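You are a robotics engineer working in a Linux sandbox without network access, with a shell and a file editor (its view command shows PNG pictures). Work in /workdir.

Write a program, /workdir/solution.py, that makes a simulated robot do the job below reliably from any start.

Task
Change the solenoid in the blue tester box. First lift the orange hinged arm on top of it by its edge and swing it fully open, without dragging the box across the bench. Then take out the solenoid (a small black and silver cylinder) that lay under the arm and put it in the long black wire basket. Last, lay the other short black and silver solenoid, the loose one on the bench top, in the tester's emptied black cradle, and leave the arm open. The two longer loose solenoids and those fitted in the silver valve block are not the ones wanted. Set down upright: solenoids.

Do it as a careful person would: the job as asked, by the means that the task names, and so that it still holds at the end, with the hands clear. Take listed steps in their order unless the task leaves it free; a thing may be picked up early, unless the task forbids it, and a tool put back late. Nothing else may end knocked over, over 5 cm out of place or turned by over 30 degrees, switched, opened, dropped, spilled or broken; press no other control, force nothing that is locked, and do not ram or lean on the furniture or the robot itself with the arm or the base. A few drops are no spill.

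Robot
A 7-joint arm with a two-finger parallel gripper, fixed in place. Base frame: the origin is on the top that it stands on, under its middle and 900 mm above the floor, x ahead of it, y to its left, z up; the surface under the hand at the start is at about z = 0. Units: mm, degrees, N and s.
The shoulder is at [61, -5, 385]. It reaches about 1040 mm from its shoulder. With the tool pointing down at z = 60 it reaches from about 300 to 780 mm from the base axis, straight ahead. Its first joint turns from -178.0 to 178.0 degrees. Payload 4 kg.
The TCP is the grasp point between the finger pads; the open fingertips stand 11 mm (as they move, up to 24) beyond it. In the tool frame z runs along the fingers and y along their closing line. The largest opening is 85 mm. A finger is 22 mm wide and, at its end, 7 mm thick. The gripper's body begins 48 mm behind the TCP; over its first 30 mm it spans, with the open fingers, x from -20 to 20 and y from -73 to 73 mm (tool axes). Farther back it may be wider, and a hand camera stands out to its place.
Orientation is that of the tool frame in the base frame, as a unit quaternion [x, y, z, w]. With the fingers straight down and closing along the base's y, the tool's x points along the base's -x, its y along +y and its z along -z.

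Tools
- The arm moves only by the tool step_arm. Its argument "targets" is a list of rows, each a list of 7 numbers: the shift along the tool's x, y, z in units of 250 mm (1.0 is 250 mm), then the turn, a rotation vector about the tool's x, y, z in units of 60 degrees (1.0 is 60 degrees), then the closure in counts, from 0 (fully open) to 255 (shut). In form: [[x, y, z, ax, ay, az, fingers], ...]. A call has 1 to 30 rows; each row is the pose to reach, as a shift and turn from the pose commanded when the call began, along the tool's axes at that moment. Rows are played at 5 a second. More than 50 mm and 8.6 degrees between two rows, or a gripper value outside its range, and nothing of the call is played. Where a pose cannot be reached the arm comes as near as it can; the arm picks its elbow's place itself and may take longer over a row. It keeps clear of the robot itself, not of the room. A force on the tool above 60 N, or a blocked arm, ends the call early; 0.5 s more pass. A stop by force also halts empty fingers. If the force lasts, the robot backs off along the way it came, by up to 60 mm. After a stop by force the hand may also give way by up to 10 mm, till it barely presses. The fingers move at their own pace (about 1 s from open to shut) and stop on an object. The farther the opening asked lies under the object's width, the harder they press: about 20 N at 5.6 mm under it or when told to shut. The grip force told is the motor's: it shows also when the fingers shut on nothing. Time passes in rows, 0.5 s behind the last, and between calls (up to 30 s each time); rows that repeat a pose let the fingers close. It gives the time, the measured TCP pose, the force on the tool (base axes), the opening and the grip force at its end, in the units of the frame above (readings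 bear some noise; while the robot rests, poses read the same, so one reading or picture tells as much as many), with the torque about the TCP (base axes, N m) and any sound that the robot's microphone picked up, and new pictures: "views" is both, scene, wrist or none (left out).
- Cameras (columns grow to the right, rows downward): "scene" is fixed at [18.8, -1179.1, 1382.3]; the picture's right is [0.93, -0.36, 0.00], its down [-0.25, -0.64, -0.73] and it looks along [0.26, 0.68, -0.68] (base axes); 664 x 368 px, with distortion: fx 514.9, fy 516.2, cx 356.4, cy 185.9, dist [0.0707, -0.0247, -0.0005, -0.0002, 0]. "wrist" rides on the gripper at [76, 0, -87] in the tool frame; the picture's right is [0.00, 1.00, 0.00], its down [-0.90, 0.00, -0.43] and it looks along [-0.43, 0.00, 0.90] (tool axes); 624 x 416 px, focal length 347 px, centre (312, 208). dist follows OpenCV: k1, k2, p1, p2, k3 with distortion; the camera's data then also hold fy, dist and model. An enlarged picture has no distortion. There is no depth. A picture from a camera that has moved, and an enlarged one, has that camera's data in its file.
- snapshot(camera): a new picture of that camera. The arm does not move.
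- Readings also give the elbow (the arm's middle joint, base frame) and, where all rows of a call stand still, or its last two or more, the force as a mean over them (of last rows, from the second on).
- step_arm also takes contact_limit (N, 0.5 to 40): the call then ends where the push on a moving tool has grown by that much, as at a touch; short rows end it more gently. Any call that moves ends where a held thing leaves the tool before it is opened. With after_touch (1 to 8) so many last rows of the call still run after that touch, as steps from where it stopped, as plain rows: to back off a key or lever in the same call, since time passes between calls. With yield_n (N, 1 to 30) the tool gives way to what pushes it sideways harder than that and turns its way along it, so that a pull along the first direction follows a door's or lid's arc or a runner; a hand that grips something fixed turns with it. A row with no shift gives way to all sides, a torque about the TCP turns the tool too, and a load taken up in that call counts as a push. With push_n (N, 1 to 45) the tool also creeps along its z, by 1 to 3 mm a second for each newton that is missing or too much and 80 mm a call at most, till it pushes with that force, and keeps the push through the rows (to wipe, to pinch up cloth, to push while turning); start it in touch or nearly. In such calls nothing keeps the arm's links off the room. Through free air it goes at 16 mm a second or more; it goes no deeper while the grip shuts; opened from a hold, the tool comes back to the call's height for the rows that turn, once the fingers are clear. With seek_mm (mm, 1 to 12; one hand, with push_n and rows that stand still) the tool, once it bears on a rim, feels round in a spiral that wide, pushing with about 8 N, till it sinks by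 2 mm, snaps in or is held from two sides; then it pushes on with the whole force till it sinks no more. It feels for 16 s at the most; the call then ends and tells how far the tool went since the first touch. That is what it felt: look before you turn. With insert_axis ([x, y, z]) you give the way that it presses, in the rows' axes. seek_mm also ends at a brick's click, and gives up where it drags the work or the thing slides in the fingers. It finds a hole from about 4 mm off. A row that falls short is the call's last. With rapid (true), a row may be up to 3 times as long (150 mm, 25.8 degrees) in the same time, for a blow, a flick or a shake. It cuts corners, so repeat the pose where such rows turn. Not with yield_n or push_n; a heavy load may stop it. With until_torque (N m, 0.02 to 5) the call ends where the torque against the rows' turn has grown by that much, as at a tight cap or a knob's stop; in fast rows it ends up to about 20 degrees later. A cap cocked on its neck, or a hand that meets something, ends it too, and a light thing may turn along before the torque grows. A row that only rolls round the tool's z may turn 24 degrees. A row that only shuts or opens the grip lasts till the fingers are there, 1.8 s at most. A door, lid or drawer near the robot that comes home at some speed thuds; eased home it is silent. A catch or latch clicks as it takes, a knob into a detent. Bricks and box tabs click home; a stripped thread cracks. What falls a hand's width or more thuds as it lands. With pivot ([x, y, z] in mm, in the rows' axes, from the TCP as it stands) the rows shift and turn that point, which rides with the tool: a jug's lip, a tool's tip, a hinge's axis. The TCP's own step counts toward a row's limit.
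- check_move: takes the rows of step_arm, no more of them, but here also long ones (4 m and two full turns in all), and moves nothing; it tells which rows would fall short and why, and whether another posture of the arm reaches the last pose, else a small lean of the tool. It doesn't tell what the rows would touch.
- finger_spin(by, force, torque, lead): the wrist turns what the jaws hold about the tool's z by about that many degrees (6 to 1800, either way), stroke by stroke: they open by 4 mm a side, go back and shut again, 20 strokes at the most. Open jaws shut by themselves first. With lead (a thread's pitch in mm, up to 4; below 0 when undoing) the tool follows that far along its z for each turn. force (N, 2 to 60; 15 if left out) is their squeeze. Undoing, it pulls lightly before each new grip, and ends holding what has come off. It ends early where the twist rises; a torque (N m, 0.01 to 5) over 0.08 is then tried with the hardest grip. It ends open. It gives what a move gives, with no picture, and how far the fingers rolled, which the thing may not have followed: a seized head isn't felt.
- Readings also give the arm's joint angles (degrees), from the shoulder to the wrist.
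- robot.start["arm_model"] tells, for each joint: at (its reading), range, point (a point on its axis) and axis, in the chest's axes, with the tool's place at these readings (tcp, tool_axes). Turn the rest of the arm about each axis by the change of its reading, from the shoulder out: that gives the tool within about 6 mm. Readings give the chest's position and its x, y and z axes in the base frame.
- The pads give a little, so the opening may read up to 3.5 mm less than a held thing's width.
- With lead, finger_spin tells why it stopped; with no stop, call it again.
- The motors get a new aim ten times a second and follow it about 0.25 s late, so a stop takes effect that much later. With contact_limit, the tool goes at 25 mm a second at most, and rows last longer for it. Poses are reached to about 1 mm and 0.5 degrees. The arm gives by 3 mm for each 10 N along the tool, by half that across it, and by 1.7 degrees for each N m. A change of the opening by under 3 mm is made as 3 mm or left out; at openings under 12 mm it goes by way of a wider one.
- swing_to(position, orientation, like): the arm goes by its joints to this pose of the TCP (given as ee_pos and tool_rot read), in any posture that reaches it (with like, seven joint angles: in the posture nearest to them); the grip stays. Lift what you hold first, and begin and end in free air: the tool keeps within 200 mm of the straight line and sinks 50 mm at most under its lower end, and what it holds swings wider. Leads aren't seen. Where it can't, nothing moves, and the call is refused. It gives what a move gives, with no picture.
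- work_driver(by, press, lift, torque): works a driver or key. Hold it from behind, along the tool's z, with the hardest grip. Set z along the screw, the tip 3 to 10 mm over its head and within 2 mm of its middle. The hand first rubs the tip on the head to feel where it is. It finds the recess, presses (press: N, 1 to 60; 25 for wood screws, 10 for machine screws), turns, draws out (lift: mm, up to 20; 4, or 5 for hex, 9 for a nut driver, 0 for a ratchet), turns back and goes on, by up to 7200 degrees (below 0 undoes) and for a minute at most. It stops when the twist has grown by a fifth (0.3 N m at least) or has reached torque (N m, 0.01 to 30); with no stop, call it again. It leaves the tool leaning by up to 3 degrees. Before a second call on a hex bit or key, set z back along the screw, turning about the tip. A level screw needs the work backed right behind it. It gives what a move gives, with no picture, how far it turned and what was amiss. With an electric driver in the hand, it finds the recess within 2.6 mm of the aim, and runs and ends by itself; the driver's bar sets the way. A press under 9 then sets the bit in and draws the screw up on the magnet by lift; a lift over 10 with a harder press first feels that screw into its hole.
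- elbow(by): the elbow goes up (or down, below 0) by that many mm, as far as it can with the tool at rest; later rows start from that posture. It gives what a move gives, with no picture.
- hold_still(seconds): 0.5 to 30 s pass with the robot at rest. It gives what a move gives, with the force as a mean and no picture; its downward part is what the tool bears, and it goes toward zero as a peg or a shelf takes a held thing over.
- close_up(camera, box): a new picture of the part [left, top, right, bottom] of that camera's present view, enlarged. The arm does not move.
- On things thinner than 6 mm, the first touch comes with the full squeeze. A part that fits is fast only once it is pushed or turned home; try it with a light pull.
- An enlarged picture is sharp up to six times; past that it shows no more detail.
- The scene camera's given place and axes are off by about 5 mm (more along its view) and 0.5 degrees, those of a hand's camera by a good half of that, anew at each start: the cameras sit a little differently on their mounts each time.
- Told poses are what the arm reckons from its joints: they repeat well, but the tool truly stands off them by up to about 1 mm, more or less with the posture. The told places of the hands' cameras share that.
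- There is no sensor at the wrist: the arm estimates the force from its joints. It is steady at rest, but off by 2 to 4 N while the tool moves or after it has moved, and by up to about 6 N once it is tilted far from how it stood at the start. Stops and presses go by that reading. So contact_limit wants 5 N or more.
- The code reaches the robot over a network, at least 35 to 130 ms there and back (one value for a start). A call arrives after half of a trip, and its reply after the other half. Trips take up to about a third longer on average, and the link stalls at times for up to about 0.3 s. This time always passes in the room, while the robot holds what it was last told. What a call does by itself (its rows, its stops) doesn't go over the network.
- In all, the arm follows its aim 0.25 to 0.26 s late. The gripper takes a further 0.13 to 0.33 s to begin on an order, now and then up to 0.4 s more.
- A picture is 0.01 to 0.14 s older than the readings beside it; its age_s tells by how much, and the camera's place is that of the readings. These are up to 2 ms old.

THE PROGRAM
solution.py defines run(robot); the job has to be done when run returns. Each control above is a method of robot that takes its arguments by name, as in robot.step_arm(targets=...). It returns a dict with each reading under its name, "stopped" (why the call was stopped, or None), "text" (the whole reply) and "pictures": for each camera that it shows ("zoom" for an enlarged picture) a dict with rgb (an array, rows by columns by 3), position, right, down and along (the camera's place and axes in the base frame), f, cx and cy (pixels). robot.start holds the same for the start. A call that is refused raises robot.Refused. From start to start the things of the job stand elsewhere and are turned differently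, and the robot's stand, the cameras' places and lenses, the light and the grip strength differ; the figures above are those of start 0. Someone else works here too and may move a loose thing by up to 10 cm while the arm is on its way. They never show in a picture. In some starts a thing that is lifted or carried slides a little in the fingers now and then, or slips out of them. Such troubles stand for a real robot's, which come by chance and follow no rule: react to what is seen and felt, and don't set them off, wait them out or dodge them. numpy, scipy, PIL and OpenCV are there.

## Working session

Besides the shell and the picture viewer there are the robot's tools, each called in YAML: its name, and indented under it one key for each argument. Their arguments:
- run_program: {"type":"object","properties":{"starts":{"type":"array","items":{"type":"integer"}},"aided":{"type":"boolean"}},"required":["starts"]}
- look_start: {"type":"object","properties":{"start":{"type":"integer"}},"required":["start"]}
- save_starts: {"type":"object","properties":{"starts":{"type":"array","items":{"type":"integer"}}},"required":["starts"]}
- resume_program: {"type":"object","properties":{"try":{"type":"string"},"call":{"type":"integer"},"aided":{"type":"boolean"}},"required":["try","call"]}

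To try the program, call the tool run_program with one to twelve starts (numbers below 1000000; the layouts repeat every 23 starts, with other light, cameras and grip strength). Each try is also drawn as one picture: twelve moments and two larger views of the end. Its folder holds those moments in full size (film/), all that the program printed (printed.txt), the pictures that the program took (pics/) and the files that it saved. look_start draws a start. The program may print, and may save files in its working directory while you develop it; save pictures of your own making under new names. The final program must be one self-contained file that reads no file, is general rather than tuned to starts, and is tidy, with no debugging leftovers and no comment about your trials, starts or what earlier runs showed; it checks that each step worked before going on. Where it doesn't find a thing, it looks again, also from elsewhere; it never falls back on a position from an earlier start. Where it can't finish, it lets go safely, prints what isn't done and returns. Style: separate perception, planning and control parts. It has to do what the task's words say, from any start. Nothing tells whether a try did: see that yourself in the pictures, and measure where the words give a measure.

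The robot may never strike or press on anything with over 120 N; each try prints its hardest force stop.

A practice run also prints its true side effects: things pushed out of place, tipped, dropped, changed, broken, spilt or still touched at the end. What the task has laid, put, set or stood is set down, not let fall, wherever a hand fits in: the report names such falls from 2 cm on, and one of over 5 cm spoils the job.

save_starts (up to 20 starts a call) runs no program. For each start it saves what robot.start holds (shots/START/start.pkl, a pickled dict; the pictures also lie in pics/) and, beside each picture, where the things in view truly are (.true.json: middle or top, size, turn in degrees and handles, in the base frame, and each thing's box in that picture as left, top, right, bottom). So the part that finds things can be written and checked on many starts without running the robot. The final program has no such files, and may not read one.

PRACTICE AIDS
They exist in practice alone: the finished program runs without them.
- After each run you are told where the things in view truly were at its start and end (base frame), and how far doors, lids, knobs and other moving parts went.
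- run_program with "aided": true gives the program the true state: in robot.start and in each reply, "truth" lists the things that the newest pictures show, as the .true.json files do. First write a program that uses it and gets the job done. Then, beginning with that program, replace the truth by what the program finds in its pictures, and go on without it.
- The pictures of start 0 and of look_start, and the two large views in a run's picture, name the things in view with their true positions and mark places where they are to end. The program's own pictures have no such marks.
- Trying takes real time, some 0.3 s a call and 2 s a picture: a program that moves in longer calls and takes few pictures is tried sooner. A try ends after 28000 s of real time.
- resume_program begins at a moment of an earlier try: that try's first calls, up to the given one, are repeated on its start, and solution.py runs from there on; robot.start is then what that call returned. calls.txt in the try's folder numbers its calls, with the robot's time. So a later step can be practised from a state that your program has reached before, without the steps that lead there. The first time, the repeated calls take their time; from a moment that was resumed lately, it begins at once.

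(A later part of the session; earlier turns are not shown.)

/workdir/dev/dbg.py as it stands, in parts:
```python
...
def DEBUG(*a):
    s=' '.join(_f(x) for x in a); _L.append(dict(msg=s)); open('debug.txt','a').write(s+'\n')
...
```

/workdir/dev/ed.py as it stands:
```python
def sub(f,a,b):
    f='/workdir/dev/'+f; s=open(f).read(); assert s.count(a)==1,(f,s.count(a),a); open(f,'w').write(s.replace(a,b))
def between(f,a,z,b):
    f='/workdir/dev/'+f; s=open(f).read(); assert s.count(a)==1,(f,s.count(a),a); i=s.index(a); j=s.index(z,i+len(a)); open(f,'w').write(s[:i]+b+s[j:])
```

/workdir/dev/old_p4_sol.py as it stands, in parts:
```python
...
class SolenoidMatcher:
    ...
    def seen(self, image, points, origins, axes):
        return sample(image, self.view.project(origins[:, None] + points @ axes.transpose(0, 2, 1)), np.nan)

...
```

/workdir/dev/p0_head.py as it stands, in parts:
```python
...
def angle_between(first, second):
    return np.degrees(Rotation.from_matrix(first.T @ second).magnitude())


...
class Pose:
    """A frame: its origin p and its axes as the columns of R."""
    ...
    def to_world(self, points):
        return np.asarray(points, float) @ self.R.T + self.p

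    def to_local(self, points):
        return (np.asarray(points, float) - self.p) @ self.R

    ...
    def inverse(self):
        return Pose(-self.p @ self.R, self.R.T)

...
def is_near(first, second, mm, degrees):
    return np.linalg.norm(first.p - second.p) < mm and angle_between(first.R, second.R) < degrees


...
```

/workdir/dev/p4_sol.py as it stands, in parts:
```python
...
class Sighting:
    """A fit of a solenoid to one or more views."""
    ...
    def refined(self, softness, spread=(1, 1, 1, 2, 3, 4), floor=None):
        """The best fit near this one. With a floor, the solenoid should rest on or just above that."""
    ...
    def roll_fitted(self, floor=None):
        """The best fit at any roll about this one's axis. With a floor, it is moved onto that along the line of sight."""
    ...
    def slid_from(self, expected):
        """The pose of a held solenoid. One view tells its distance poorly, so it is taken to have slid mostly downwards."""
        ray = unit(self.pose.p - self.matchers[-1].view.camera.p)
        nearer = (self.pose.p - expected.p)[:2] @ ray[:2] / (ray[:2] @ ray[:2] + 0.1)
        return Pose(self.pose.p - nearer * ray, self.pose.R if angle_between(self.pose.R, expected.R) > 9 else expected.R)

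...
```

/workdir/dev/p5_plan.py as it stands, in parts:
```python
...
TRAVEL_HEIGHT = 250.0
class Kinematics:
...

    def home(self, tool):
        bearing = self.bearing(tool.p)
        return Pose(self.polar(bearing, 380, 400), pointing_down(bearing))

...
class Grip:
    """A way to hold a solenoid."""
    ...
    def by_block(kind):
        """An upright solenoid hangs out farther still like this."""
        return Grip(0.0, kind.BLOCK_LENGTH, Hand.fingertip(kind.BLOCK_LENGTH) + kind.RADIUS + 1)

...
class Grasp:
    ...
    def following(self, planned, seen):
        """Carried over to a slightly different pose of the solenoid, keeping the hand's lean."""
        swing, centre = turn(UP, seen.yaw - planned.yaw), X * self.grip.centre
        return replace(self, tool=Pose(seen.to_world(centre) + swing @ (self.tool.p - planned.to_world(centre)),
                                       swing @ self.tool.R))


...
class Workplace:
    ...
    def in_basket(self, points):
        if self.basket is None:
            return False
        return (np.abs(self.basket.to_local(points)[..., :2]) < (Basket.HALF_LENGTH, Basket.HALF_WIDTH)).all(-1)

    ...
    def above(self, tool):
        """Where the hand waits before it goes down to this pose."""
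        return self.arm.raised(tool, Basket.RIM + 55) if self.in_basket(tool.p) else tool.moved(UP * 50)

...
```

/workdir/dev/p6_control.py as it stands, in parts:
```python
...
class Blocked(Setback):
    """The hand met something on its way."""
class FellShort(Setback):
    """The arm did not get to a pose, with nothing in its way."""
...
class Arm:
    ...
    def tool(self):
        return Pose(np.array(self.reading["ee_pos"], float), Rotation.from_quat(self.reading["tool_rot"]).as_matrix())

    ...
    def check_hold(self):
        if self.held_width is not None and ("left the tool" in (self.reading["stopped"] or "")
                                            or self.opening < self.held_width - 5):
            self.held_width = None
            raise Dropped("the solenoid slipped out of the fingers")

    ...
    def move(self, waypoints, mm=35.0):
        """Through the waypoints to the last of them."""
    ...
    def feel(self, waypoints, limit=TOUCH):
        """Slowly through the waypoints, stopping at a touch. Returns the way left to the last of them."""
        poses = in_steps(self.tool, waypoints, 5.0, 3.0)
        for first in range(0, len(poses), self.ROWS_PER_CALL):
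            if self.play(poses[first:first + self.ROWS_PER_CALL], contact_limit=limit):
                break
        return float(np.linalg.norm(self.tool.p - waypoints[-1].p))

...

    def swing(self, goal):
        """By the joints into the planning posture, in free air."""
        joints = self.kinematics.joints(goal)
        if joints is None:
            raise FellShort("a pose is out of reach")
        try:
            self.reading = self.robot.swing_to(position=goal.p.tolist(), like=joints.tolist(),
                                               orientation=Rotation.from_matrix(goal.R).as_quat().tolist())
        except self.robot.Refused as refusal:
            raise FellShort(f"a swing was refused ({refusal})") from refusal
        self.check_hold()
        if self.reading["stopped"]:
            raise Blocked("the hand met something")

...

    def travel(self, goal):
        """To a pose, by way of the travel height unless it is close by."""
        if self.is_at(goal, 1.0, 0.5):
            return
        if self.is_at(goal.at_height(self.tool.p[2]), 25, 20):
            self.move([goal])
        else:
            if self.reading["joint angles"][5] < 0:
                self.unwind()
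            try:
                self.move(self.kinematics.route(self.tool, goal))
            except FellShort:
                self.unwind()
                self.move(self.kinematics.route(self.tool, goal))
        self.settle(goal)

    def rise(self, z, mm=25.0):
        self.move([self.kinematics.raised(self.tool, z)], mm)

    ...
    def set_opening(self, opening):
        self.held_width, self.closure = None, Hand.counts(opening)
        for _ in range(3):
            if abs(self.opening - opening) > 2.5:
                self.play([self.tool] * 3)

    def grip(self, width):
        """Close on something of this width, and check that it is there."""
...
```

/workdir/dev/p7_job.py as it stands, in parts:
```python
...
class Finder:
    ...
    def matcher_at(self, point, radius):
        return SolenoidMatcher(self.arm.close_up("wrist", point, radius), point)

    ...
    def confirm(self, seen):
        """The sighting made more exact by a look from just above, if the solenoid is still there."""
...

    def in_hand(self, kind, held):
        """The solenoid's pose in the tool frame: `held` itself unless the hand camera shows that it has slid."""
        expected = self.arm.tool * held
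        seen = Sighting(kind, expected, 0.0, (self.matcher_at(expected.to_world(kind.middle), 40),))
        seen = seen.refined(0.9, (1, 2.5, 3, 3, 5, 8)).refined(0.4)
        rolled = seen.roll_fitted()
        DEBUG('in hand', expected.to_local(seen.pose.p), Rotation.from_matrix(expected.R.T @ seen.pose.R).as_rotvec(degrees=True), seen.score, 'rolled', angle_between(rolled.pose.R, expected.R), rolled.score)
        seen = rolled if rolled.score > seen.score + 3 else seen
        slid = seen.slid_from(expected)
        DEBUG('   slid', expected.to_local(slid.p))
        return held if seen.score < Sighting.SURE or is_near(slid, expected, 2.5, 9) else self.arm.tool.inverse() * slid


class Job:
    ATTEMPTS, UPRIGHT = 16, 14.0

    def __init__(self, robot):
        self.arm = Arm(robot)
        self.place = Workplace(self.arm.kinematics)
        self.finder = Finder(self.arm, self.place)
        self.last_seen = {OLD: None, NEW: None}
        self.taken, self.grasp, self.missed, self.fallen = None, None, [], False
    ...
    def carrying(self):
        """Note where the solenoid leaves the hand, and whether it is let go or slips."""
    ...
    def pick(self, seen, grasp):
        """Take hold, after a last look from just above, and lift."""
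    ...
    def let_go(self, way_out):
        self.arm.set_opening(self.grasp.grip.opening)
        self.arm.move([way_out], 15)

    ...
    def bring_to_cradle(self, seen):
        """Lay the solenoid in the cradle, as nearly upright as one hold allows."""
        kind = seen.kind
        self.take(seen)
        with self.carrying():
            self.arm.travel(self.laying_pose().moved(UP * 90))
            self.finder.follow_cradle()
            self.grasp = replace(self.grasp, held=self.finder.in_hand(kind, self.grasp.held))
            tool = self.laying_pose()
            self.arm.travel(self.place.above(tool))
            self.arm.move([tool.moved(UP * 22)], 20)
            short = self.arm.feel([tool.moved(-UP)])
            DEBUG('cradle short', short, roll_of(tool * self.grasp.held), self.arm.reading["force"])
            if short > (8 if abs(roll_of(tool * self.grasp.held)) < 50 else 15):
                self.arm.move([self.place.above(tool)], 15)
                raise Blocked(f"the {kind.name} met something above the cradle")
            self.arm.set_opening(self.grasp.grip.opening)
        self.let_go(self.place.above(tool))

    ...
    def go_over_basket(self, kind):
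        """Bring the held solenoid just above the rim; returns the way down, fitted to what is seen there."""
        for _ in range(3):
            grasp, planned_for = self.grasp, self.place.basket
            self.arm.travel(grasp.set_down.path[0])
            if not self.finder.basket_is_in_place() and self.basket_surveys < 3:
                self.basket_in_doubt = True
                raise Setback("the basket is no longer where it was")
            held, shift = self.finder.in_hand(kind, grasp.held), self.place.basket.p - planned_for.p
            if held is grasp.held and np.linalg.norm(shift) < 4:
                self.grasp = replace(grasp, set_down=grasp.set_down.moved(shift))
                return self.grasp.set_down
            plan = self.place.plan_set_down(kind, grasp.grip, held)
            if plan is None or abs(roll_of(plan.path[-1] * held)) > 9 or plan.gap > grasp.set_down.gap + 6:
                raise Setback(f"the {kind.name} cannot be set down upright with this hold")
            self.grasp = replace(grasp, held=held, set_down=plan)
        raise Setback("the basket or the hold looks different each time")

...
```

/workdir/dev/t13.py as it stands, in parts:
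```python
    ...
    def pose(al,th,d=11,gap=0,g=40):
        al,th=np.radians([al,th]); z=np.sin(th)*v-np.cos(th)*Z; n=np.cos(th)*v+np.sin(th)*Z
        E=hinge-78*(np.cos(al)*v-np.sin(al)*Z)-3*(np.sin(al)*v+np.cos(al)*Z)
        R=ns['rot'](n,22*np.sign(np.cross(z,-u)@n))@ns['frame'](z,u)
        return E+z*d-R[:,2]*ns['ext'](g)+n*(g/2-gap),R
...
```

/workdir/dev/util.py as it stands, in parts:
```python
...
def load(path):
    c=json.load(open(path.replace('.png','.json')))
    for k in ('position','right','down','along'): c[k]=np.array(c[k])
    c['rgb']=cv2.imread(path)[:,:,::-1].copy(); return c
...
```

```bash
cd /workdir; cat dev/s.sh dev/lg.py dev/calls.py dev/build.py dev/dbg.py 2>/dev/null | head -150; head -90 runs/022_start122/debug.txt | cut -c1-200
```

```text
#!/bin/bash
# brief log of runs
for d in /workdir/runs/$1*; do echo "== $(basename $d)"; grep -E "${2:-^(  joint|in hand|cradle short|basket short|SETBACK|stop|lag|short|sides|set-down|grip )}" $d/debug.txt | cut -c1-120; done
import pickle,sys,glob,warnings,time,json
warnings.simplefilter('ignore')
DEBUG=lambda *a: None
exec(''.join(open('/workdir/dev/'+f).read() for f in ('p0_head.py','p1_view.py','p2_tester.py','p3_basket.py','p4_sol.py','p5_plan.py')))
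np.set_printoptions(suppress=True,linewidth=200,precision=1)
class Log:
    def __init__(s,run):
        s.name=run; s.L=pickle.load(open(f'/workdir/runs/{run}/log.pkl','rb')); s.err=np.zeros(6); s.calls={}; s.msgs={}; T={}; last=0
        for l in s.L:
            if 'msg' in l:
                m=l['msg']; s.msgs.setdefault(last,[]).append(m)
                if m.startswith('tester ['):
                    p=m.replace('[',' ').replace(']',' ').split(); s.tester=Pose.flat(*map(float,p[1:4])); s.err=np.array(list(map(float,p[4:10])))
            else:
                T={**T,**{t['name']:t for t in l['o'].get('truth') or []}}; l['T']=T; s.calls[l['n']]=l; last=l['n']
    def tool(s,n): o=s.calls[n]['o']; return Pose(np.array(o['ee_pos']),Rotation.from_quat(o['tool_rot']).as_matrix())
    def view(s,n):
        l=s.calls[n]; p=dict(list(l['pics'].values())[0]); p['rgb']=cv2.imdecode(p['rgb'],1)
        if l['kw'].get('camera')!='wrist': return View(p)
        k=max(k for k in s.calls if k<=n and 'ee_pos' in s.calls[k]['o'])
        return View(p,s.err,[s.tool(k).to_world(corners(b)) for b in Hand.fingers(s.calls[k]['o']['grip_width'])])
    def find(s,prefix): return [(n,m) for n,ms in s.msgs.items() for m in ms if m.startswith(prefix)]
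def draw(v,pose,kind,txt='',im=None):
    im=np.ascontiguousarray(v.rgb[:,:,::-1]) if im is None else im
    if pose is not None:
      A=np.linspace(0,2*np.pi,25)
      for x,r in ((kind.back,12),(kind.FRONT,12),(kind.tip,5.2)):
        cv2.polylines(im,[(v.project(pose.to_world(np.c_[A*0+x,r*np.cos(A),r*np.sin(A)]))*16).astype(np.int32)],False,(0,255,0),1,16,4)
      for s in (-1,1): cv2.polylines(im,[(v.project(pose.to_world([[-5,s*4.1-1.6,19.2],[2.7,s*4.1-1.6,19.2],[2.7,s*4.1+1.6,19.2],[-5,s*4.1+1.6,19.2]]))*16).astype(np.int32)],True,(255,0,0),1,16,4)
    cv2.putText(im,txt,(4,22),0,.7,(0,255,255),2); return im
def mont(ims,cols,sc):
    ims=[cv2.resize(i,None,fx=sc,fy=sc,interpolation=cv2.INTER_AREA) for i in ims]
    h=max(i.shape[0] for i in ims); w=max(i.shape[1] for i in ims)
    ims=[cv2.copyMakeBorder(i,0,h-i.shape[0],0,w-i.shape[1],0) for i in ims]
    while len(ims)%cols: ims.append(ims[0]*0)
    cv2.imwrite('/workdir/m.png',np.vstack([np.hstack(ims[i:i+cols]) for i in range(0,len(ims),cols)]))
if __name__=='__main__':
    ims=[]
    for a in sys.argv[3:]:
        run,ns=a.split(':'); L=Log(run)
        for n in ns.split(','): ims.append(draw(L.view(int(n)),None,None,f'{run[9:]} #{n}'))
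    mont(ims,int(sys.argv[1]),float(sys.argv[2]))
from lg import *
L=Log(sys.argv[1]); a,b=map(int,sys.argv[2:4])
for n in range(a,b+1):
    c=L.calls.get(n)
    if c is None: break
    o=c['o']
    if 'ee_pos' in o: print(n,c['name'],len(c['kw'].get('targets',[])),np.array(o['ee_pos']),np.array(o['joint angles']).round(),o['grip_width'],np.array(o['force']),(o['stopped'] or '')[:200], o['text'][:0])
    else: print(n,c['name'],c['kw'].get('camera'))
    for m in L.msgs.get(n,[]):
        if not m.startswith('  #'): print('      ',m[:110])
import sys,re
src=''.join(open('/workdir/dev/'+f).read() for f in ('p0_head.py','p1_view.py','p2_tester.py','p3_basket.py','p4_sol.py','p5_plan.py','p6_control.py','p7_job.py'))
if 'final' in sys.argv: src=''.join(l for l in src.splitlines(True) if 'DEBUG' not in l)
else: src+=open('/workdir/dev/dbg.py').read()
for extra in sys.argv[1:]:
    if extra.endswith('.py'): src+=open('/workdir/dev/'+extra).read()
compile(src,'s','exec'); open('/workdir/solution.py','w').write(src); print(len(src.splitlines()),'lines')


import pickle as _pk, time as _tm
_L=[]; _T={}
def _f(a):
    if isinstance(a,(float,np.floating)): return f'{a:.2f}' if abs(a)<10 else f'{a:.1f}'
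    if isinstance(a,(np.ndarray,list)): return '['+' '.join(f'{x:.1f}' for x in np.ravel(a))+']'
    return str(a)
def DEBUG(*a):
    s=' '.join(_f(x) for x in a); _L.append(dict(msg=s)); open('debug.txt','a').write(s+'\n')
class _Spy:
    def __init__(s,r): s._r=r; s.start=r.start; s.Refused=r.Refused; s.n=0; s.keep('start',{},r.start)
    def keep(s,name,kw,o):
        _L.append(dict(name=name,n=s.n,kw=kw,o={k:v for k,v in o.items() if k!='pictures'},pics={k:{kk:(cv2.imencode('.png',vv)[1] if kk=='rgb' else vv) for kk,vv in p.items()} for k,p in (o.get('pictures') or {}).items()}))
        for t in o.get('truth') or []:
            if t['name'] in('spare solenoid','lock-up solenoid'):
                c=np.array(t['centre']); old=_T.get(t['name'])
                if old is None or np.linalg.norm(old[0]-c)>1.5 or abs(old[1]-t['tilt'])>2: DEBUG('   truth',t['name'][:5],c,t['yaw'],'tilt',t['tilt'],t['foot_top_z']); _T[t['name']]=(c,t['tilt'])
    def __getattr__(s,name):
        def f(**kw):
            if s.n>900: raise SystemExit('call budget')
            o=getattr(s._r,name)(**kw); s.n+=1
            if name in('snapshot','close_up'): DEBUG(f'  #{s.n} t={o.get("time_s")}',name,kw['camera'])
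            s.keep(name,kw,o); return o
        return f
_run=run
def run(robot):
    try: _run(_Spy(robot))
    finally: _pk.dump(_L,open('log.pkl','wb'))
  #1 t=None snapshot scene
SETBACK a swing was refused (it found no way there; nothing moved)
  #2 t=None snapshot scene
  #4 t=None snapshot wrist
  #6 t=None close_up wrist
  #8 t=None close_up wrist
  #10 t=None close_up wrist
tester [544.9 91.7] -45.2 [-0.4 -1.1 -1.8 -0.1 -0.1 -0.0] 0.06
  #12 t=None snapshot wrist
refit [0.4 -0.4] -0.30 0.38
arm -2.00 0.96
  #15 t=None snapshot wrist
arm beside 2.00 0.91
  #23 t=None snapshot wrist
refit [0.0 0.0] 0.00 0.77
arm 102.0 0.96
  #24 t=None snapshot scene
  #28 t=None snapshot wrist
basket fit [888.7 -98.2 0.0] -25.4 1.07 0.72
  #33 t=None close_up wrist
fit wrist old 35 [552.7 83.7 91.7] -44.9 -0.27 -0.14 53.5
kinds 39.6 53.8
set-down 51.3 [-80.3 -19.3 -3.6 -7.0 -3.9] 4.29 9.20
set-down 51.3 [-76.3 -17.4 1.0 -6.9 -3.7] 1.36 4.76
  #36 t=None close_up wrist
confirm [553.1 84.2 91.3] -45.2 -0.34 0.32 59.3
  joint [552.7 83.8 92.1] -45.1 -0.32 -0.04 55.5
grip 50.8 20.9
  #42 t=None snapshot wrist
rim -2.50 0.95 4.00 0.46
  #43 t=None close_up wrist
in hand [0.5 1.1 -4.6] [-0.3 -0.7 -0.1] 43.6 rolled 0.84 43.7
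   slid [0.5 0.1 -3.1]
set-down 51.3 [-74.8 -17.8 2.0 -7.6 -3.7] 0.14 3.26
  #45 t=None snapshot wrist
rim 0.00 0.89 0.50 0.43
  #46 t=None close_up wrist
in hand [0.3 1.2 -1.8] [-0.3 -2.8 -1.6] 43.6 rolled 0.85 43.8
   slid [0.3 0.3 -0.3]
stop stopped in row 11: the held thing left the tool; the command [808.5 -81.9 141.9] [-1.9 -1.3 -1.3]
SETBACK the solenoid slipped out of the fingers
  #54 t=None close_up wrist
fit wrist old 35 [832.3 -84.5 24.4] -85.5 3.76 158.4 22.9
  #55 t=None snapshot wrist
  #56 t=None close_up wrist
fit wrist old 50 [833.0 -87.7 23.4] -86.1 28.0 -165.8 23.7
  #57 t=None close_up wrist
fit wrist old 50 [743.3 -102.4 17.0] -116.3 -10.5 124.7 19.4
  #58 t=None close_up wrist
fit wrist old 50 [814.3 -127.9 19.7] -119.9 -4.80 -151.1 19.3
  #59 t=None close_up wrist
fit wrist old 50 [756.1 3.4 28.2] 151.6 -27.2 161.8 19.2
  #60 t=None close_up wrist
fit wrist old 50 [848.9 -103.5 16.8] -29.1 -0.69 1.14 35.4
  #61 t=None close_up wrist
fit wrist old 50 [743.9 -103.0 17.1] -111.7 -10.8 92.4 18.7
  #62 t=None close_up wrist
fit wrist old 50 [704.9 21.5 19.6] 32.3 19.5 155.8 23.2
  #63 t=None close_up wrist
fit wrist old 50 [890.0 -123.4 24.6] 37.0 -6.48 -170.0 22.2
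  #64 t=None close_up wrist
fit wrist old 50 [837.6 8.0 20.1] 65.0 -6.46 -170.6 17.0
  #65 t=None close_up wrist
  #66 t=None close_up wrist
fit wrist old 50 [806.2 24.7 20.2] 64.6 -6.83 -168.1 17.5
  #67 t=None close_up wrist
fit wrist old 50 [892.7 -77.0 24.2] -84.6 -16.8 -122.0 23.0
  #68 t=None close_up wrist
fit wrist old 35 [849.7 -102.5 17.0] -31.2 -0.89 5.36 32.7
grasp 70.5 35.2 [-6.0 -10.1 -117.1]
grasp 70.5 35.2 [-6.0 -10.1 -117.1]
  #72 t=None close_up wrist
confirm [850.2 -101.7 15.4] -29.3 1.15 8.13 15.7
SETBACK the old solenoid is no longer where it was
  #77 t=None close_up wrist
fit wrist old 35 [848.8 -103.7 16.7] -29.0 -0.49 0.90 39.3
grasp 70.1 35.2 [-7.2 -9.6 -115.3]
grasp 70.1 35.2 [-7.2 -9.6 -115.3]
  #81 t=None close_up wrist
confirm [849.8 -104.0 15.0] -24.7 -3.20 1.02 13.4
SETBACK the old solenoid is no longer where it was
  #86 t=None close_up wrist
fit wrist old 35 [849.0 -103.8 16.7] -28.9 -0.57 1.00 35.3
grasp 70.4 35.2 [-7.6 -9.8 -115.2]
grasp 70.4 35.2 [-7.6 -9.8 -115.2]
  #90 t=None close_up wrist
confirm [849.8 -105.1 14.7] -22.5 -6.86 -1.94 14.3
SETBACK the old solenoid is no longer where it was
  #96 t=None close_up wrist
fit wrist old 35 [848.8 -103.7 16.8] -28.9 -0.81 1.20 38.2
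```

```bash
cd /workdir; export OMP_NUM_THREADS=1 OPENBLAS_NUM_THREADS=1; cd dev; python lg.py 2 1 022_start122:55,77,72,81; python calls.py 022_start122 40 82
```

```text
40 step_arm 7 [551.6  87.1 157.1] [  32.   48.   35.   92.  -28.   53. -123.] 50.8 [-0.8 -1.5 -2.6]  
41 step_arm 15 [793.2 -70.8 189.6] [   3.   71.   32.   26.  -24.   81. -105.] 50.8 [ 0.4 -2.1 -2. ]  
42 snapshot wrist
       rim -2.50 0.95 4.00 0.46
43 close_up wrist
       in hand [0.5 1.1 -4.6] [-0.3 -0.7 -0.1] 43.6 rolled 0.84 43.7
          slid [0.5 0.1 -3.1]
       set-down 51.3 [-74.8 -17.8 2.0 -7.6 -3.7] 0.14 3.26
44 step_arm 2 [796.1 -75.8 189.4] [   2.   71.   31.   26.  -24.   80. -104.] 50.8 [-0.2 -0.9 -0.8]  
45 snapshot wrist
       rim 0.00 0.89 0.50 0.43
46 close_up wrist
       in hand [0.3 1.2 -1.8] [-0.3 -2.8 -1.6] 43.6 rolled 0.85 43.8
          slid [0.3 0.3 -0.3]
47 step_arm 2 [797.1 -76.1 190.4] [   3.   71.   31.   27.  -24.   79. -103.] 50.8 [ 0.1  0.1 -0.8]  
48 step_arm 21 [808.5 -81.9 141.9] [   1.   77.   31.   22.  -24.   78. -105.] 41.2 [-1.9 -1.3 -1.3] stopped in row 11: the held thing left the tool; the commanded pose is now the measured one 
       stop stopped in row 11: the held thing left the tool; the command [808.5 -81.9 141.9] [-1.9 -1.3 -1.3]
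49 step_arm 6 [796.9 -75.7 190.6] [   3.   71.   31.   26.  -24.   80. -104.] 41.2 [ 0.6 -1.7 -1.5]  
       SETBACK the solenoid slipped out of the fingers
50 step_arm 4 [796.9 -75.6 249.6] [   0.   70.   31.   16.  -23.   89. -105.] 41.2 [-0.4  0.9  0.4]  
51 step_arm 4 [797.  -75.7 249.1] [   0.   70.   31.   16.  -23.   89. -105.] 84.8 [-0.3  1.   0.2]  
52 step_arm 21 [ 838.5 -112.3  294.5] [-13.  60.   4.  34. -21.  67.  49.] 84.8 [ 0.  -2.5  0.3]  
53 step_arm 3 [ 842.  -114.9  300.1] [-14.  59.   2.  36. -20.  65.  61.] 84.4 [ 0.1 -2.5  0.1]  
54 close_up wrist
       fit wrist old 35 [832.3 -84.5 24.4] -85.5 3.76 158.4 22.9
55 snapshot wrist
56 close_up wrist
       fit wrist old 50 [833.0 -87.7 23.4] -86.1 28.0 -165.8 23.7
57 close_up wrist
       fit wrist old 50 [743.3 -102.4 17.0] -116.3 -10.5 124.7 19.4
58 close_up wrist
       fit wrist old 50 [814.3 -127.9 19.7] -119.9 -4.80 -151.1 19.3
59 close_up wrist
       fit wrist old 50 [756.1 3.4 28.2] 151.6 -27.2 161.8 19.2
60 close_up wrist
       fit wrist old 50 [848.9 -103.5 16.8] -29.1 -0.69 1.14 35.4
61 close_up wrist
       fit wrist old 50 [743.9 -103.0 17.1] -111.7 -10.8 92.4 18.7
62 close_up wrist
       fit wrist old 50 [704.9 21.5 19.6] 32.3 19.5 155.8 23.2
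63 close_up wrist
       fit wrist old 50 [890.0 -123.4 24.6] 37.0 -6.48 -170.0 22.2
64 close_up wrist
       fit wrist old 50 [837.6 8.0 20.1] 65.0 -6.46 -170.6 17.0
65 close_up wrist
66 close_up wrist
       fit wrist old 50 [806.2 24.7 20.2] 64.6 -6.83 -168.1 17.5
67 close_up wrist
       fit wrist old 50 [892.7 -77.0 24.2] -84.6 -16.8 -122.0 23.0
68 close_up wrist
       fit wrist old 35 [849.7 -102.5 17.0] -31.2 -0.89 5.36 32.7
       grasp 70.5 35.2 [-6.0 -10.1 -117.1]
       grasp 70.5 35.2 [-6.0 -10.1 -117.1]
69 step_arm 4 [ 842.  -114.9  300. ] [-14.  59.   2.  36. -20.  65.  61.] 49.6 [ 0.1 -2.5  0. ]  
70 step_arm 21 [821.  -94.1 253. ] [ -2.  68.  28.  20. -24.  82. -90.] 49.6 [-1.6 -0.4  1.1]  
71 step_arm 6 [829.7 -93.4 193.6] [  -2.   76.   30.   12.  -24.   84. -114.] 49.6 [ 2.4 -0.8 -0.4]  
72 close_up wrist
       confirm [850.2 -101.7 15.4] -29.3 1.15 8.13 15.7
       SETBACK the old solenoid is no longer where it was
73 step_arm 4 [816.3 -92.3 250.5] [  -1.   70.   30.   16.  -23.   86. -113.] 49.6 [-1.1 -0.8 -0.3]  
74 step_arm 4 [816.3 -92.5 250.5] [  -1.   70.   30.   16.  -23.   86. -113.] 84.8 [-1.  -0.8 -0.4]  
75 step_arm 21 [ 838.2 -110.7  291.8] [-12.  59.   4.  35. -20.  66.  41.] 84.8 [-1.5 -0.7 -1.9]  
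76 step_arm 4 [ 841.8 -115.7  299.3] [-15.  60.   0.  34. -18.  66.  60.] 84.4 [ 0.  -0.2  0.3]  
77 close_up wrist
       fit wrist old 35 [848.8 -103.7 16.7] -29.0 -0.49 0.90 39.3
       grasp 70.1 35.2 [-7.2 -9.6 -115.3]
       grasp 70.1 35.2 [-7.2 -9.6 -115.3]
78 step_arm 4 [ 841.8 -115.7  299.8] [-15.  60.   0.  34. -18.  66.  60.] 48.4 [ 0.  -0.7  0.5]  
79 step_arm 21 [818.8 -94.4 251.3] [ -1.  69.  28.  18. -22.  83. -96.] 48.8 [-1.5 -0.2 -0.6]  
80 step_arm 5 [827.4 -93.9 194.5] [  -1.   74.   29.   16.  -22.   81. -111.] 48.4 [ 0.6 -1.5 -1.7]  
81 close_up wrist
       confirm [849.8 -104.0 15.0] -24.7 -3.20 1.02 13.4
       SETBACK the old solenoid is no longer where it was
82 step_arm 4 [817.4 -93.2 250.5] [  -1.   70.   29.   15.  -21.   86. -111.] 48.8 [ 0.2 -0.3  0.8]  
```

View /workdir/m.png

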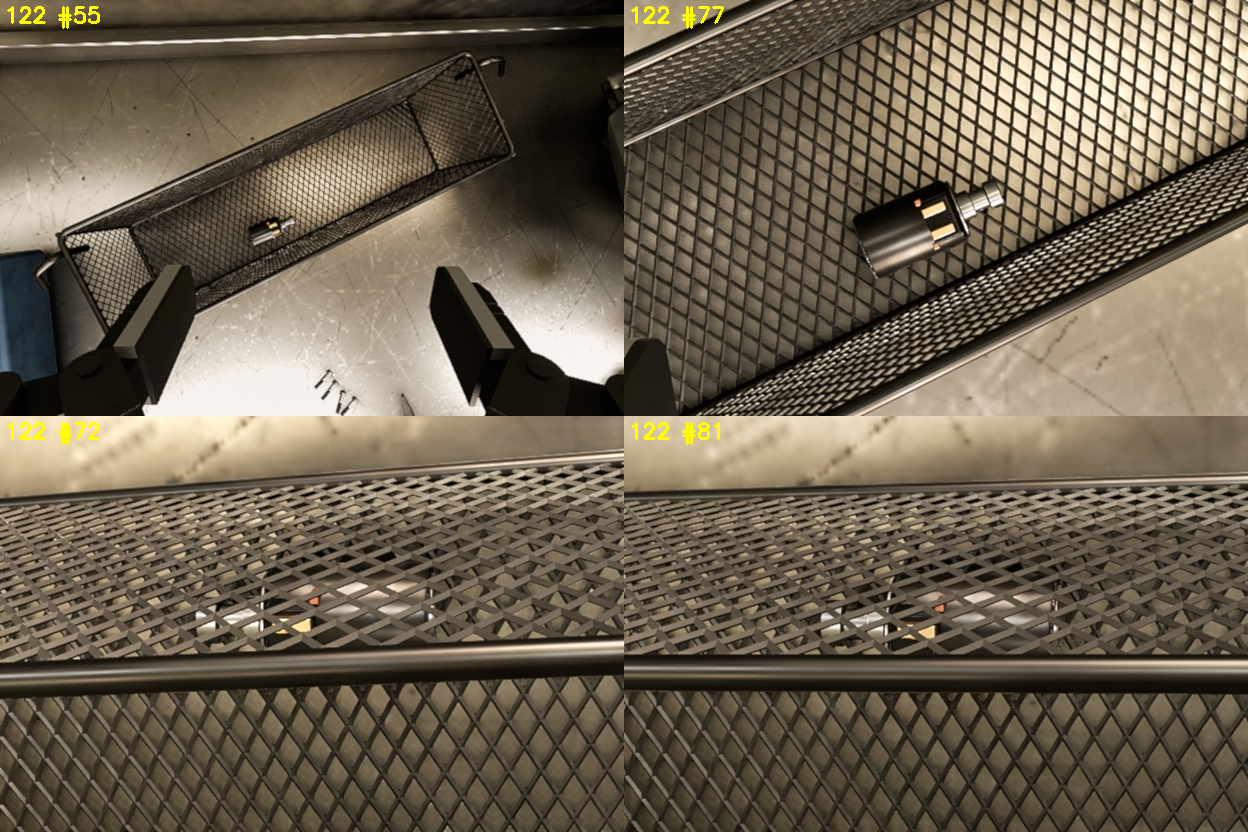

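```bash
cd /workdir; ls runs/022_start122; cat runs/022_start122/printed.txt | tail -8; grep -E "^(fit wrist old 35|grasp|confirm|stop|SETB|grip)" runs/022_start122/debug.txt | tail -42 | cut -c1-120; cat runs/022_start122/*.json 2>/dev/null | head -c 1500
```

```text
calls.txt
debug.txt
film
film.png
log.pkl
pics
printed.txt
solution.py
Trying again: the old solenoid is no longer where it was.
Trying again: the old solenoid is no longer where it was.
Trying again: the old solenoid is no longer where it was.
Trying again: the old solenoid is no longer where it was.
Trying again: the old solenoid is no longer where it was.
Trying again: the solenoid slipped out of the fingers.
Trying again: the new solenoid is no longer where it was.
Not done: set the old solenoid down upright (it lies in the basket where the hand cannot take it).
confirm [849.0 -104.1 16.2] -26.8 -0.87 0.80 16.7
SETBACK the old solenoid is no longer where it was
fit wrist old 35 [848.9 -103.6 16.8] -28.8 -0.63 0.61 37.9
grasp 68.9 35.2 [-6.8 -9.7 -114.6]
grasp 68.9 35.2 [-6.8 -9.7 -114.6]
confirm [851.2 -101.9 14.9] -27.3 -2.53 8.67 15.8
SETBACK the old solenoid is no longer where it was
fit wrist old 35 [849.6 -102.8 16.9] -31.8 -0.74 4.22 35.8
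grasp 70.1 35.2 [-6.2 -10.0 -117.6]
grasp 70.1 35.2 [-6.2 -10.0 -117.6]
confirm [850.2 -102.0 14.1] -28.2 1.15 7.10 15.8
SETBACK the old solenoid is no longer where it was
fit wrist old 35 [849.0 -104.0 16.6] -29.0 -0.65 0.19 40.2
grasp 69.2 35.2 [-7.2 -9.7 -115.3]
grasp 69.2 35.2 [-7.2 -9.7 -115.3]
confirm [850.5 -102.4 16.2] -27.2 -3.78 7.71 15.8
SETBACK the old solenoid is no longer where it was
fit wrist old 35 [849.1 -103.9 16.8] -28.9 -0.72 0.68 37.8
grasp 69.6 35.2 [-7.4 -9.7 -115.0]
grasp 69.6 35.2 [-7.4 -9.7 -115.0]
confirm [850.0 -104.6 15.7] -24.8 -6.96 0.33 13.0
SETBACK the old solenoid is no longer where it was
fit wrist old 35 [849.1 -103.8 16.5] -28.9 -0.65 0.88 39.7
grasp 70.7 35.2 [-7.7 -10.0 -115.3]
grasp 70.7 35.2 [-7.7 -10.0 -115.3]
confirm [849.3 -104.8 14.9] -23.2 -8.30 -1.38 13.4
SETBACK the old solenoid is no longer where it was
fit wrist old 35 [849.0 -103.9 16.9] -28.5 -0.82 0.93 39.4
grasp 66.2 35.2 [-3.0 -9.8 -112.7]
grasp 66.2 35.2 [-3.0 -9.8 -112.7]
confirm [850.1 -104.2 16.2] -27.1 -2.59 0.76 24.7
grip 34.8 19.5
stop stopped in row 6: the held thing left the tool; the commande [832.3 -95.2 98.2] [0.7 -1.8 -0.6]
SETBACK the solenoid slipped out of the fingers
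fit wrist old 35 [849.9 -111.6 17.1] -26.0 -1.18 29.1 36.8
grasp inf None None
grasp 22.2 54.5 [12.1 8.9 -55.5]
confirm [174.7 -225.6 15.4] 130.8 -6.21 -7.85 1.83
SETBACK the new solenoid is no longer where it was
grasp 14.0 54.5 [-10.0 0.1 95.0]
confirm [230.9 -289.6 10.9] 135.6 0.11 0.03 49.0
grip 54.0 19.3
```

```bash
cd /workdir; export OMP_NUM_THREADS=1 OPENBLAS_NUM_THREADS=1; python - <<'E'
import pickle,glob,numpy as np
rows={}
for f in glob.glob('shots/*/start.pkl'):
    s=pickle.load(open(f,'rb')); n=int(f.split('/')[1]); rows[n]=(s['joint angles'],s['ee_pos'])
for f in glob.glob('runs/0[12][0-9]_start1[0-9][0-9]/log.pkl'):
    n=int(f.split('start')[1].split('/')[0])
    try: L=pickle.load(open(f,'rb'))
    except Exception as e: continue
    s=[l for l in L if l.get('name')=='start'][0]['o']; rows[n]=(s['joint angles'],s['ee_pos'])
for n in sorted(rows,key=lambda n:(n%23,n)): print(n%23,n,np.round(rows[n][0]).astype(int),np.round(rows[n][1]).astype(int))
E
grep -l "swing was refused" runs/*/debug.txt; cd dev; python calls.py 022_start122 0 6
```

```text
0 0 [ 16  15 -26  82   6  85 139] [396 234 455]
0 23 [ 59  18  -3  91   1  71 119] [269 373 374]
1 1 [   0   27   38   84  -17   75 -140] [ 494 -194  362]
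1 24 [-46  41 -94  86  41  95 136] [459  19 431]
1 116 [  -2   28   36   81  -17   76 -141] [ 504 -204  367]
2 2 [  28   31   49   83  -24   77 -157] [543 -14 358]
2 25 [ 35  26  -7  72   3  82 138] [444 314 412]
2 117 [-26  35 -56  80  29  80 150] [534  54 375]
3 3 [ -14   14   26   89   -6   78 -139] [ 398 -230  417]
3 26 [-131  -38  -76   92  -37   97 -127] [418 -38 440]
3 118 [-29  25 -67  84  23  86 142] [448 107 440]
4 4 [   0   12   24   84   -5   84 -155] [ 441 -131  454]
4 27 [ -14   26   25   82  -11   74 -140] [ 477 -239  365]
4 119 [127 -52  74  94  50 100 130] [460 -17 399]
5 5 [   2   13   25   90   -6   78 -157] [ 444 -118  419]
5 28 [ 73  16  12  80  -3  84 118] [240 391 446]
6 6 [ -10   20   27   85   -9   77 -142] [ 451 -214  397]
6 29 [-47  41 -94  86  41  95 136] [460  14 430]
6 121 [ -29   28   16   79   -8   74 -135] [ 447 -309  362]
7 7 [-29  36 -67  79  33  86 144] [520  61 397]
7 30 [ 49  16  -5  87   2  77 126] [313 336 410]
7 122 [-130  -39  -77   94  -38   95 -127] [420 -34 424]
8 8 [ 47  17  -3  82   1  81 130] [342 330 427]
8 31 [-38  25 -64  91  22  78 152] [458  39 400]
8 123 [ -45   10    7   86   -1   85 -128] [ 305 -298  460]
9 9 [  5  14 -35  83   8  85 140] [393 211 460]
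9 32 [   0   16   37   93  -10   74 -141] [ 418 -191  394]
9 101 [  33   20   55   93  -17   76 -155] [470 -45 389]
10 10 [120 -44  79  89  43  98 142] [457 -48 432]
10 33 [  0  17 -35  88  10  78 144] [423 181 418]
11 11 [ -24   27   24   72  -11   83 -132] [ 447 -309  412]
11 34 [-31  25 -70  82  23  89 143] [450  98 459]
11 126 [   7   15   34   92   -8   75 -151] [ 440 -135  402]
12 12 [121 -44  80  91  44  96 142] [458 -44 421]
12 35 [  6  30 -33  80  17  75 140] [499 217 359]
12 104 [ -22   27   24   76  -11   79 -134] [ 458 -294  390]
13 13 [ -45   20    6   88   -2   73 -129] [ 352 -332  379]
13 36 [ -54   18    3   93   -1   69 -123] [ 297 -352  361]
14 14 [ -26   25   20   76   -9   81 -134] [ 438 -305  405]
14 37 [-46  36 -82  93  36  83 141] [460  17 383]
14 129 [ 42  14  -5  88   1  77 133] [345 293 415]
15 15 [ 44  16  -4  90   1  74 132] [345 304 396]
15 38 [  2  29 -38  68  17  89 143] [508 193 442]
15 107 [   0   86   33   18  -38   73 -142] [824 -33  43]
15 130 [  30   17   58   90  -15   81 -151] [451 -86 424]
16 16 [ 43  18  -4  95   1  67 133] [349 299 355]
16 39 [-31  16 -60  86  14  87 151] [420  96 464]
17 17 [119 -46  80  94  45  94 142] [456 -59 400]
18 18 [-51  29 -80  87  29  88 150] [450  -1 436]
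19 19 [  -9   24   29   83  -12   76 -141] [ 470 -219  385]
20 20 [ -2  30 -41  69  19  88 144] [515 172 432]
20 112 [ -49   17    3   91   -1   72 -128] [ 324 -326  382]
21 21 [ -25   26   24   72  -11   84 -132] [ 445 -312  415]
21 113 [  28   13   58   88  -11   85 -149] [ 427 -114  453]
22 22 [ 34  14 -10  80   2  86 136] [370 273 461]
22 114 [ -3  31 -58  74  26  89 128] [462 231 435]
runs/022_start122/debug.txt
0 start 0 [419.8 -33.7 424.3] [-130.  -39.  -77.   94.  -38.   95. -127.] 85.2 [0. 0. 0.]  
1 snapshot scene
       SETBACK a swing was refused (it found no way there; nothing moved)
2 snapshot scene
3 swing_to 0 [587.4 104.6 359.9] [11. 33. -1. 69.  0. 78. -0.] 85.2 [ 2.5  0.2 -2. ]  
4 snapshot wrist
5 step_arm 13 [567.8  68.7 226.2] [ -4.  40. -20.  87.  15.  56.  72.] 85.2 [-0.2  0.1 -1.2]  
6 close_up wrist
```

```bash
cd /workdir/dev; cat ed.py; python - <<'E'
from ed import *
between('p7_job.py','    def pick(self, seen, grasp):','    def let_go(self, way_out):','''    def pick(self, seen, grasp):
        """Take hold and lift, after a last look from just above unless the basket's mesh is in the way of that."""
        self.grasp = grasp
        self.arm.set_opening(grasp.grip.opening)
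        self.arm.travel(self.place.above(grasp.tool))
        try:
            if not self.place.in_basket(seen.pose.p):
                self.grasp = grasp.following(seen.pose, self.finder.confirm(seen).pose)
            self.arm.move([self.place.above(self.grasp.tool)], 20)
            if self.arm.feel([self.grasp.tool]) > 3:
                raise Blocked(f"the fingers met something beside the {seen.kind.name}")
            self.arm.grip(grasp.grip.width)
        except Setback:
            self.missed.append(self.grasp.tool)
            self.let_go(self.place.above(self.grasp.tool))
            raise
        self.taken, self.missed = seen.kind, []
        with self.carrying():
            self.arm.move([self.place.above(self.grasp.tool)], 12)

''')
E
sed -n '/def pick/,/def take/p' p7_job.py; grep -h -A1 "^in hand" ../runs/0{17,18,19,22}_*/debug.txt | grep "in hand" | awk '{print}' | head -70 | cut -c1-100
```

```text
def sub(f,a,b):
    f='/workdir/dev/'+f; s=open(f).read(); assert s.count(a)==1,(f,s.count(a),a); open(f,'w').write(s.replace(a,b))
def between(f,a,z,b):
    f='/workdir/dev/'+f; s=open(f).read(); assert s.count(a)==1,(f,s.count(a),a); i=s.index(a); j=s.index(z,i+len(a)); open(f,'w').write(s[:i]+b+s[j:])
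    def pick(self, seen, grasp):
        """Take hold and lift, after a last look from just above unless the basket's mesh is in the way of that."""
        self.grasp = grasp
        self.arm.set_opening(grasp.grip.opening)
        self.arm.travel(self.place.above(grasp.tool))
        try:
            if not self.place.in_basket(seen.pose.p):
                self.grasp = grasp.following(seen.pose, self.finder.confirm(seen).pose)
            self.arm.move([self.place.above(self.grasp.tool)], 20)
            if self.arm.feel([self.grasp.tool]) > 3:
                raise Blocked(f"the fingers met something beside the {seen.kind.name}")
            self.arm.grip(grasp.grip.width)
        except Setback:
            self.missed.append(self.grasp.tool)
            self.let_go(self.place.above(self.grasp.tool))
            raise
        self.taken, self.missed = seen.kind, []
        with self.carrying():
            self.arm.move([self.place.above(self.grasp.tool)], 12)

    def let_go(self, way_out):
        self.arm.set_opening(self.grasp.grip.opening)
        self.arm.move([way_out], 15)

    def take(self, seen):
in hand [1.0 2.7 -5.7] [0.4 -3.0 -2.6] 37.0 rolled 4.60 37.2
in hand [0.2 -0.1 -0.4] [-1.0 -0.1 -0.8] 36.5 rolled 1.19 36.6
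in hand [-0.4 -0.4 -3.4] [0.4 0.8 -1.0] 45.6 rolled 1.25 45.7
in hand [1.1 -0.3 3.9] [-17.5 3.3 0.9] 38.8 rolled 40.9 40.6
in hand [0.4 2.0 1.5] [5.5 -0.6 0.7] 40.8 rolled 5.28 40.9
in hand [0.3 3.2 -1.6] [-3.0 -0.0 0.8] 53.5 rolled 2.97 53.9
in hand [0.7 1.3 -1.3] [-1.0 -0.2 0.5] 47.7 rolled 0.99 46.9
in hand [0.1 0.9 -0.3] [1.3 0.7 0.0] 32.3 rolled 1.32 32.4
in hand [-0.6 1.6 -1.3] [1.2 0.0 0.1] 31.9 rolled 1.56 32.0
in hand [-0.1 1.5 -2.0] [0.4 -3.4 -1.8] 45.3 rolled 4.11 44.3
in hand [1.0 -1.8 -3.8] [-6.0 0.0 -2.4] 41.2 rolled 6.38 41.3
in hand [0.4 0.1 -0.2] [0.0 0.2 -0.3] 42.4 rolled 0.60 42.4
in hand [0.9 2.7 -2.6] [-0.2 0.3 0.5] 45.9 rolled 0.69 46.2
in hand [-0.7 -0.6 -3.1] [0.8 -1.2 -1.8] 34.7 rolled 40.9 36.8
in hand [-0.2 1.2 -1.9] [-0.8 -3.8 -2.0] 44.9 rolled 1.07 47.0
in hand [-1.2 1.1 -1.2] [-0.7 0.9 0.3] 32.3 rolled 33.1 32.2
in hand [0.8 -1.6 -4.7] [1.1 -0.1 0.3] 42.3 rolled 6.82 40.7
in hand [0.4 1.5 -1.7] [-0.9 1.4 0.2] 32.2 rolled 1.15 32.4
in hand [-0.3 0.1 -1.6] [-1.2 -1.4 -0.6] 44.9 rolled 1.11 47.0
in hand [1.4 2.3 -1.2] [-0.2 1.0 0.2] 35.5 rolled 1.05 35.6
in hand [1.0 2.3 -0.4] [-0.5 0.9 -0.5] 32.0 rolled 1.20 32.3
in hand [-0.1 -0.3 0.1] [1.4 0.1 -0.5] 41.7 rolled 1.46 41.4
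in hand [-0.2 2.7 -2.0] [-1.3 -2.5 -2.4] 51.8 rolled 3.75 51.9
in hand [-0.9 3.5 -1.9] [-0.7 -0.2 0.9] 46.5 rolled 0.93 48.1
in hand [0.8 -0.1 -0.8] [-1.0 -2.3 -3.2] 48.1 rolled 4.12 49.7
in hand [-0.3 2.5 -4.2] [0.1 -2.7 -2.9] 46.0 rolled 3.90 46.3
in hand [-1.0 -0.4 -3.3] [0.7 -1.4 0.7] 50.4 rolled 0.96 53.4
in hand [-1.4 2.7 -3.3] [-1.4 0.1 0.3] 48.2 rolled 1.14 49.0
in hand [0.1 -1.1 1.5] [1.0 -0.4 0.2] 49.3 rolled 1.63 49.2
in hand [0.7 -0.3 1.0] [-11.4 0.3 -1.5] 43.0 rolled 24.4 44.5
in hand [0.7 -1.5 0.5] [-0.8 0.1 -2.2] 47.9 rolled 2.36 48.0
in hand [-0.1 0.7 -0.8] [-0.5 0.6 -0.3] 33.1 rolled 36.7 33.8
in hand [-0.4 -0.5 -1.5] [1.5 -0.8 -1.0] 41.6 rolled 1.73 42.1
in hand [0.0 1.0 -0.8] [-1.1 0.5 -0.1] 54.7 rolled 1.20 54.7
in hand [-0.8 0.9 -1.8] [-0.6 0.0 0.4] 44.7 rolled 1.09 46.1
in hand [-0.7 0.7 -5.4] [-2.0 -0.1 0.1] 51.0 rolled 1.93 51.0
in hand [-0.4 1.0 -1.1] [-0.4 -0.2 0.1] 52.6 rolled 0.67 52.9
in hand [0.6 -1.1 -3.3] [4.0 -0.5 -0.3] 39.4 rolled 4.28 39.2
in hand [0.2 -0.5 0.6] [-1.3 0.9 -0.9] 42.8 rolled 1.48 42.5
in hand [0.4 1.0 -6.7] [1.5 -0.1 0.0] 41.0 rolled 0.67 43.2
in hand [0.2 1.7 -2.9] [-0.8 -0.8 -0.5] 45.1 rolled 3.44 45.1
in hand [0.9 2.3 -6.7] [-0.9 -0.8 -0.4] 42.6 rolled 6.93 38.9
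in hand [-1.0 2.5 -2.1] [0.1 -3.1 -1.7] 42.4 rolled 3.01 43.0
in hand [-1.2 2.1 -1.2] [0.1 -2.5 -1.5] 43.4 rolled 2.92 43.2
in hand [-0.7 2.2 -1.9] [-0.3 -2.9 -1.6] 48.2 rolled 3.17 48.6
in hand [-0.3 2.3 -1.6] [0.1 -1.0 0.5] 45.8 rolled 1.16 46.0
in hand [-0.2 -2.6 -1.6] [-0.4 0.2 -1.0] 48.8 rolled 1.00 49.3
in hand [0.5 0.8 -2.5] [-1.0 -1.4 -0.7] 50.7 rolled 1.78 50.8
in hand [0.7 1.4 -2.1] [-1.8 -1.5 -0.9] 45.7 rolled 6.31 44.4
in hand [-0.7 1.6 -3.0] [0.4 -0.4 0.4] 43.0 rolled 0.57 42.8
in hand [0.8 -3.9 -0.2] [15.1 -2.1 -5.2] 39.6 rolled 19.4 42.1
in hand [0.8 -2.9 -1.5] [-1.3 0.3 -1.0] 49.7 rolled 1.33 49.5
in hand [-0.7 2.6 -2.7] [2.2 -3.5 -0.2] 39.8 rolled 4.12 39.9
in hand [0.9 -1.0 -2.9] [1.3 2.7 -0.0] 38.9 rolled 3.60 38.6
in hand [1.2 1.6 -3.1] [-0.6 -0.5 0.2] 46.5 rolled 0.80 46.7
in hand [1.5 -1.1 -0.3] [-1.2 0.1 0.9] 40.1 rolled 1.80 40.2
in hand [-0.9 2.3 -1.9] [7.5 -3.2 -2.2] 42.0 rolled 4.68 44.9
in hand [-1.1 1.3 -1.2] [-0.0 -1.1 0.1] 46.2 rolled 7.52 43.2
in hand [-1.0 1.5 0.1] [-1.2 0.1 0.5] 50.1 rolled 1.28 50.0
in hand [1.4 1.4 -0.8] [0.4 1.3 0.6] 37.9 rolled 1.41 37.9
in hand [0.2 -1.3 -7.2] [-0.5 0.1 0.3] 43.4 rolled 1.25 44.5
in hand [0.7 5.5 -1.7] [0.9 -1.0 -1.1] 51.5 rolled 1.16 51.7
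in hand [0.5 4.0 -2.6] [-1.2 -0.8 -3.0] 42.7 rolled 3.08 45.2
in hand [0.1 0.5 -0.7] [-0.0 0.9 -0.1] 33.7 rolled 0.93 33.7
in hand [-0.7 -0.8 -2.3] [5.7 -0.7 -0.9] 38.4 rolled 5.16 38.5
in hand [-0.6 -0.4 0.6] [-0.8 0.2 -1.1] 47.2 rolled 1.40 47.2
in hand [1.0 0.9 -1.0] [0.3 0.7 -0.6] 34.3 rolled 35.2 35.0
in hand [0.6 1.2 -1.3] [-0.2 1.0 -1.1] 34.1 rolled 33.7 35.7
in hand [0.5 1.5 -1.7] [0.4 0.8 0.6] 46.5 rolled 1.22 46.5
in hand [0.7 0.6 -1.5] [-0.0 -1.1 -0.3] 34.8 rolled 1.10 35.2
```

```bash
cd /workdir/dev; python - <<'E'
from ed import *
between('p7_job.py','    def in_hand(self, kind, held):','class Job:','''    def in_hand(self, kind, grasp):
        """The solenoid's pose in the tool frame: the grasp's own unless the hand camera shows that it has slid."""
        expected = self.arm.tool * grasp.held
        seen = Sighting(kind, expected, 0.0, (self.matcher_at(expected.to_world(kind.middle), 40),))
        seen = seen.refined(0.9, (1, 2.5, 3, 3, 5, 8)).refined(0.4)
        DEBUG('in hand', expected.to_local(seen.pose.p), Rotation.from_matrix(expected.R.T @ seen.pose.R).as_rotvec(degrees=True), seen.score)
        if grasp.grip != Grip.by_block(kind):  # the block, which tells the roll, is in sight
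            rolled = seen.roll_fitted()
            DEBUG('   rolled', angle_between(rolled.pose.R, expected.R), rolled.score)
            seen = rolled if rolled.score > seen.score + 3 else seen
        slid = seen.slid_from(expected)
        DEBUG('   slid', expected.to_local(slid.p))
        if seen.score < Sighting.SURE or is_near(slid, expected, 2.5, 9):
            return grasp.held
        return self.arm.tool.inverse() * slid


''')
sub('p7_job.py','self.finder.in_hand(kind, self.grasp.held)','self.finder.in_hand(kind, self.grasp)')
sub('p7_job.py','self.finder.in_hand(kind, grasp.held)','self.finder.in_hand(kind, grasp)')
between('p6_control.py','    def swing(self, goal):','    def travel(self, goal):','''    def swing_directly(self, goal):
        joints = self.kinematics.joints(goal)
        if joints is None:
            raise FellShort("a pose is out of reach")
        try:
            self.reading = self.robot.swing_to(position=goal.p.tolist(), like=joints.tolist(),
                                               orientation=Rotation.from_matrix(goal.R).as_quat().tolist())
        except self.robot.Refused as refusal:
            raise FellShort(f"a swing was refused ({refusal})") from refusal
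        self.check_hold()
        if self.reading["stopped"]:
            raise Blocked("the hand met something")

    def swing(self, goal):
        """By the joints into the planning posture, in free air; by way of a high pose if no way leads there at once."""
        bearing = self.kinematics.bearing(self.tool.p)
        for by_way_of in ([], *([self.kinematics.home(bearing + aside)] for aside in (0, 30, -30))):
            with contextlib.suppress(FellShort):
                for pose in (*by_way_of, goal):
                    self.swing_directly(pose)
                return
            DEBUG('swing refused')
        raise FellShort("the arm found no way into its working posture")

    def unwind(self):
        """Back into the planning posture; high and close to the base, where the hand has room to swing out."""
        self.rise(TRAVEL_HEIGHT)
        home = self.kinematics.home(self.kinematics.bearing(self.tool.p))
        with contextlib.suppress(FellShort):
            self.move([Pose(home.p, self.tool.R)])
        self.swing(home)

''')
sub('p5_plan.py','''    def home(self, tool):
        bearing = self.bearing(tool.p)
        return''','''    def home(self, bearing):
        return''')
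E
grep -n "home(" p*.py; python build.py
```

```text
p5_plan.py:70:    def home(self, bearing):
p6_control.py:114:        for by_way_of in ([], *([self.kinematics.home(bearing + aside)] for aside in (0, 30, -30))):
p6_control.py:125:        home = self.kinematics.home(self.kinematics.bearing(self.tool.p))
2027 lines
```

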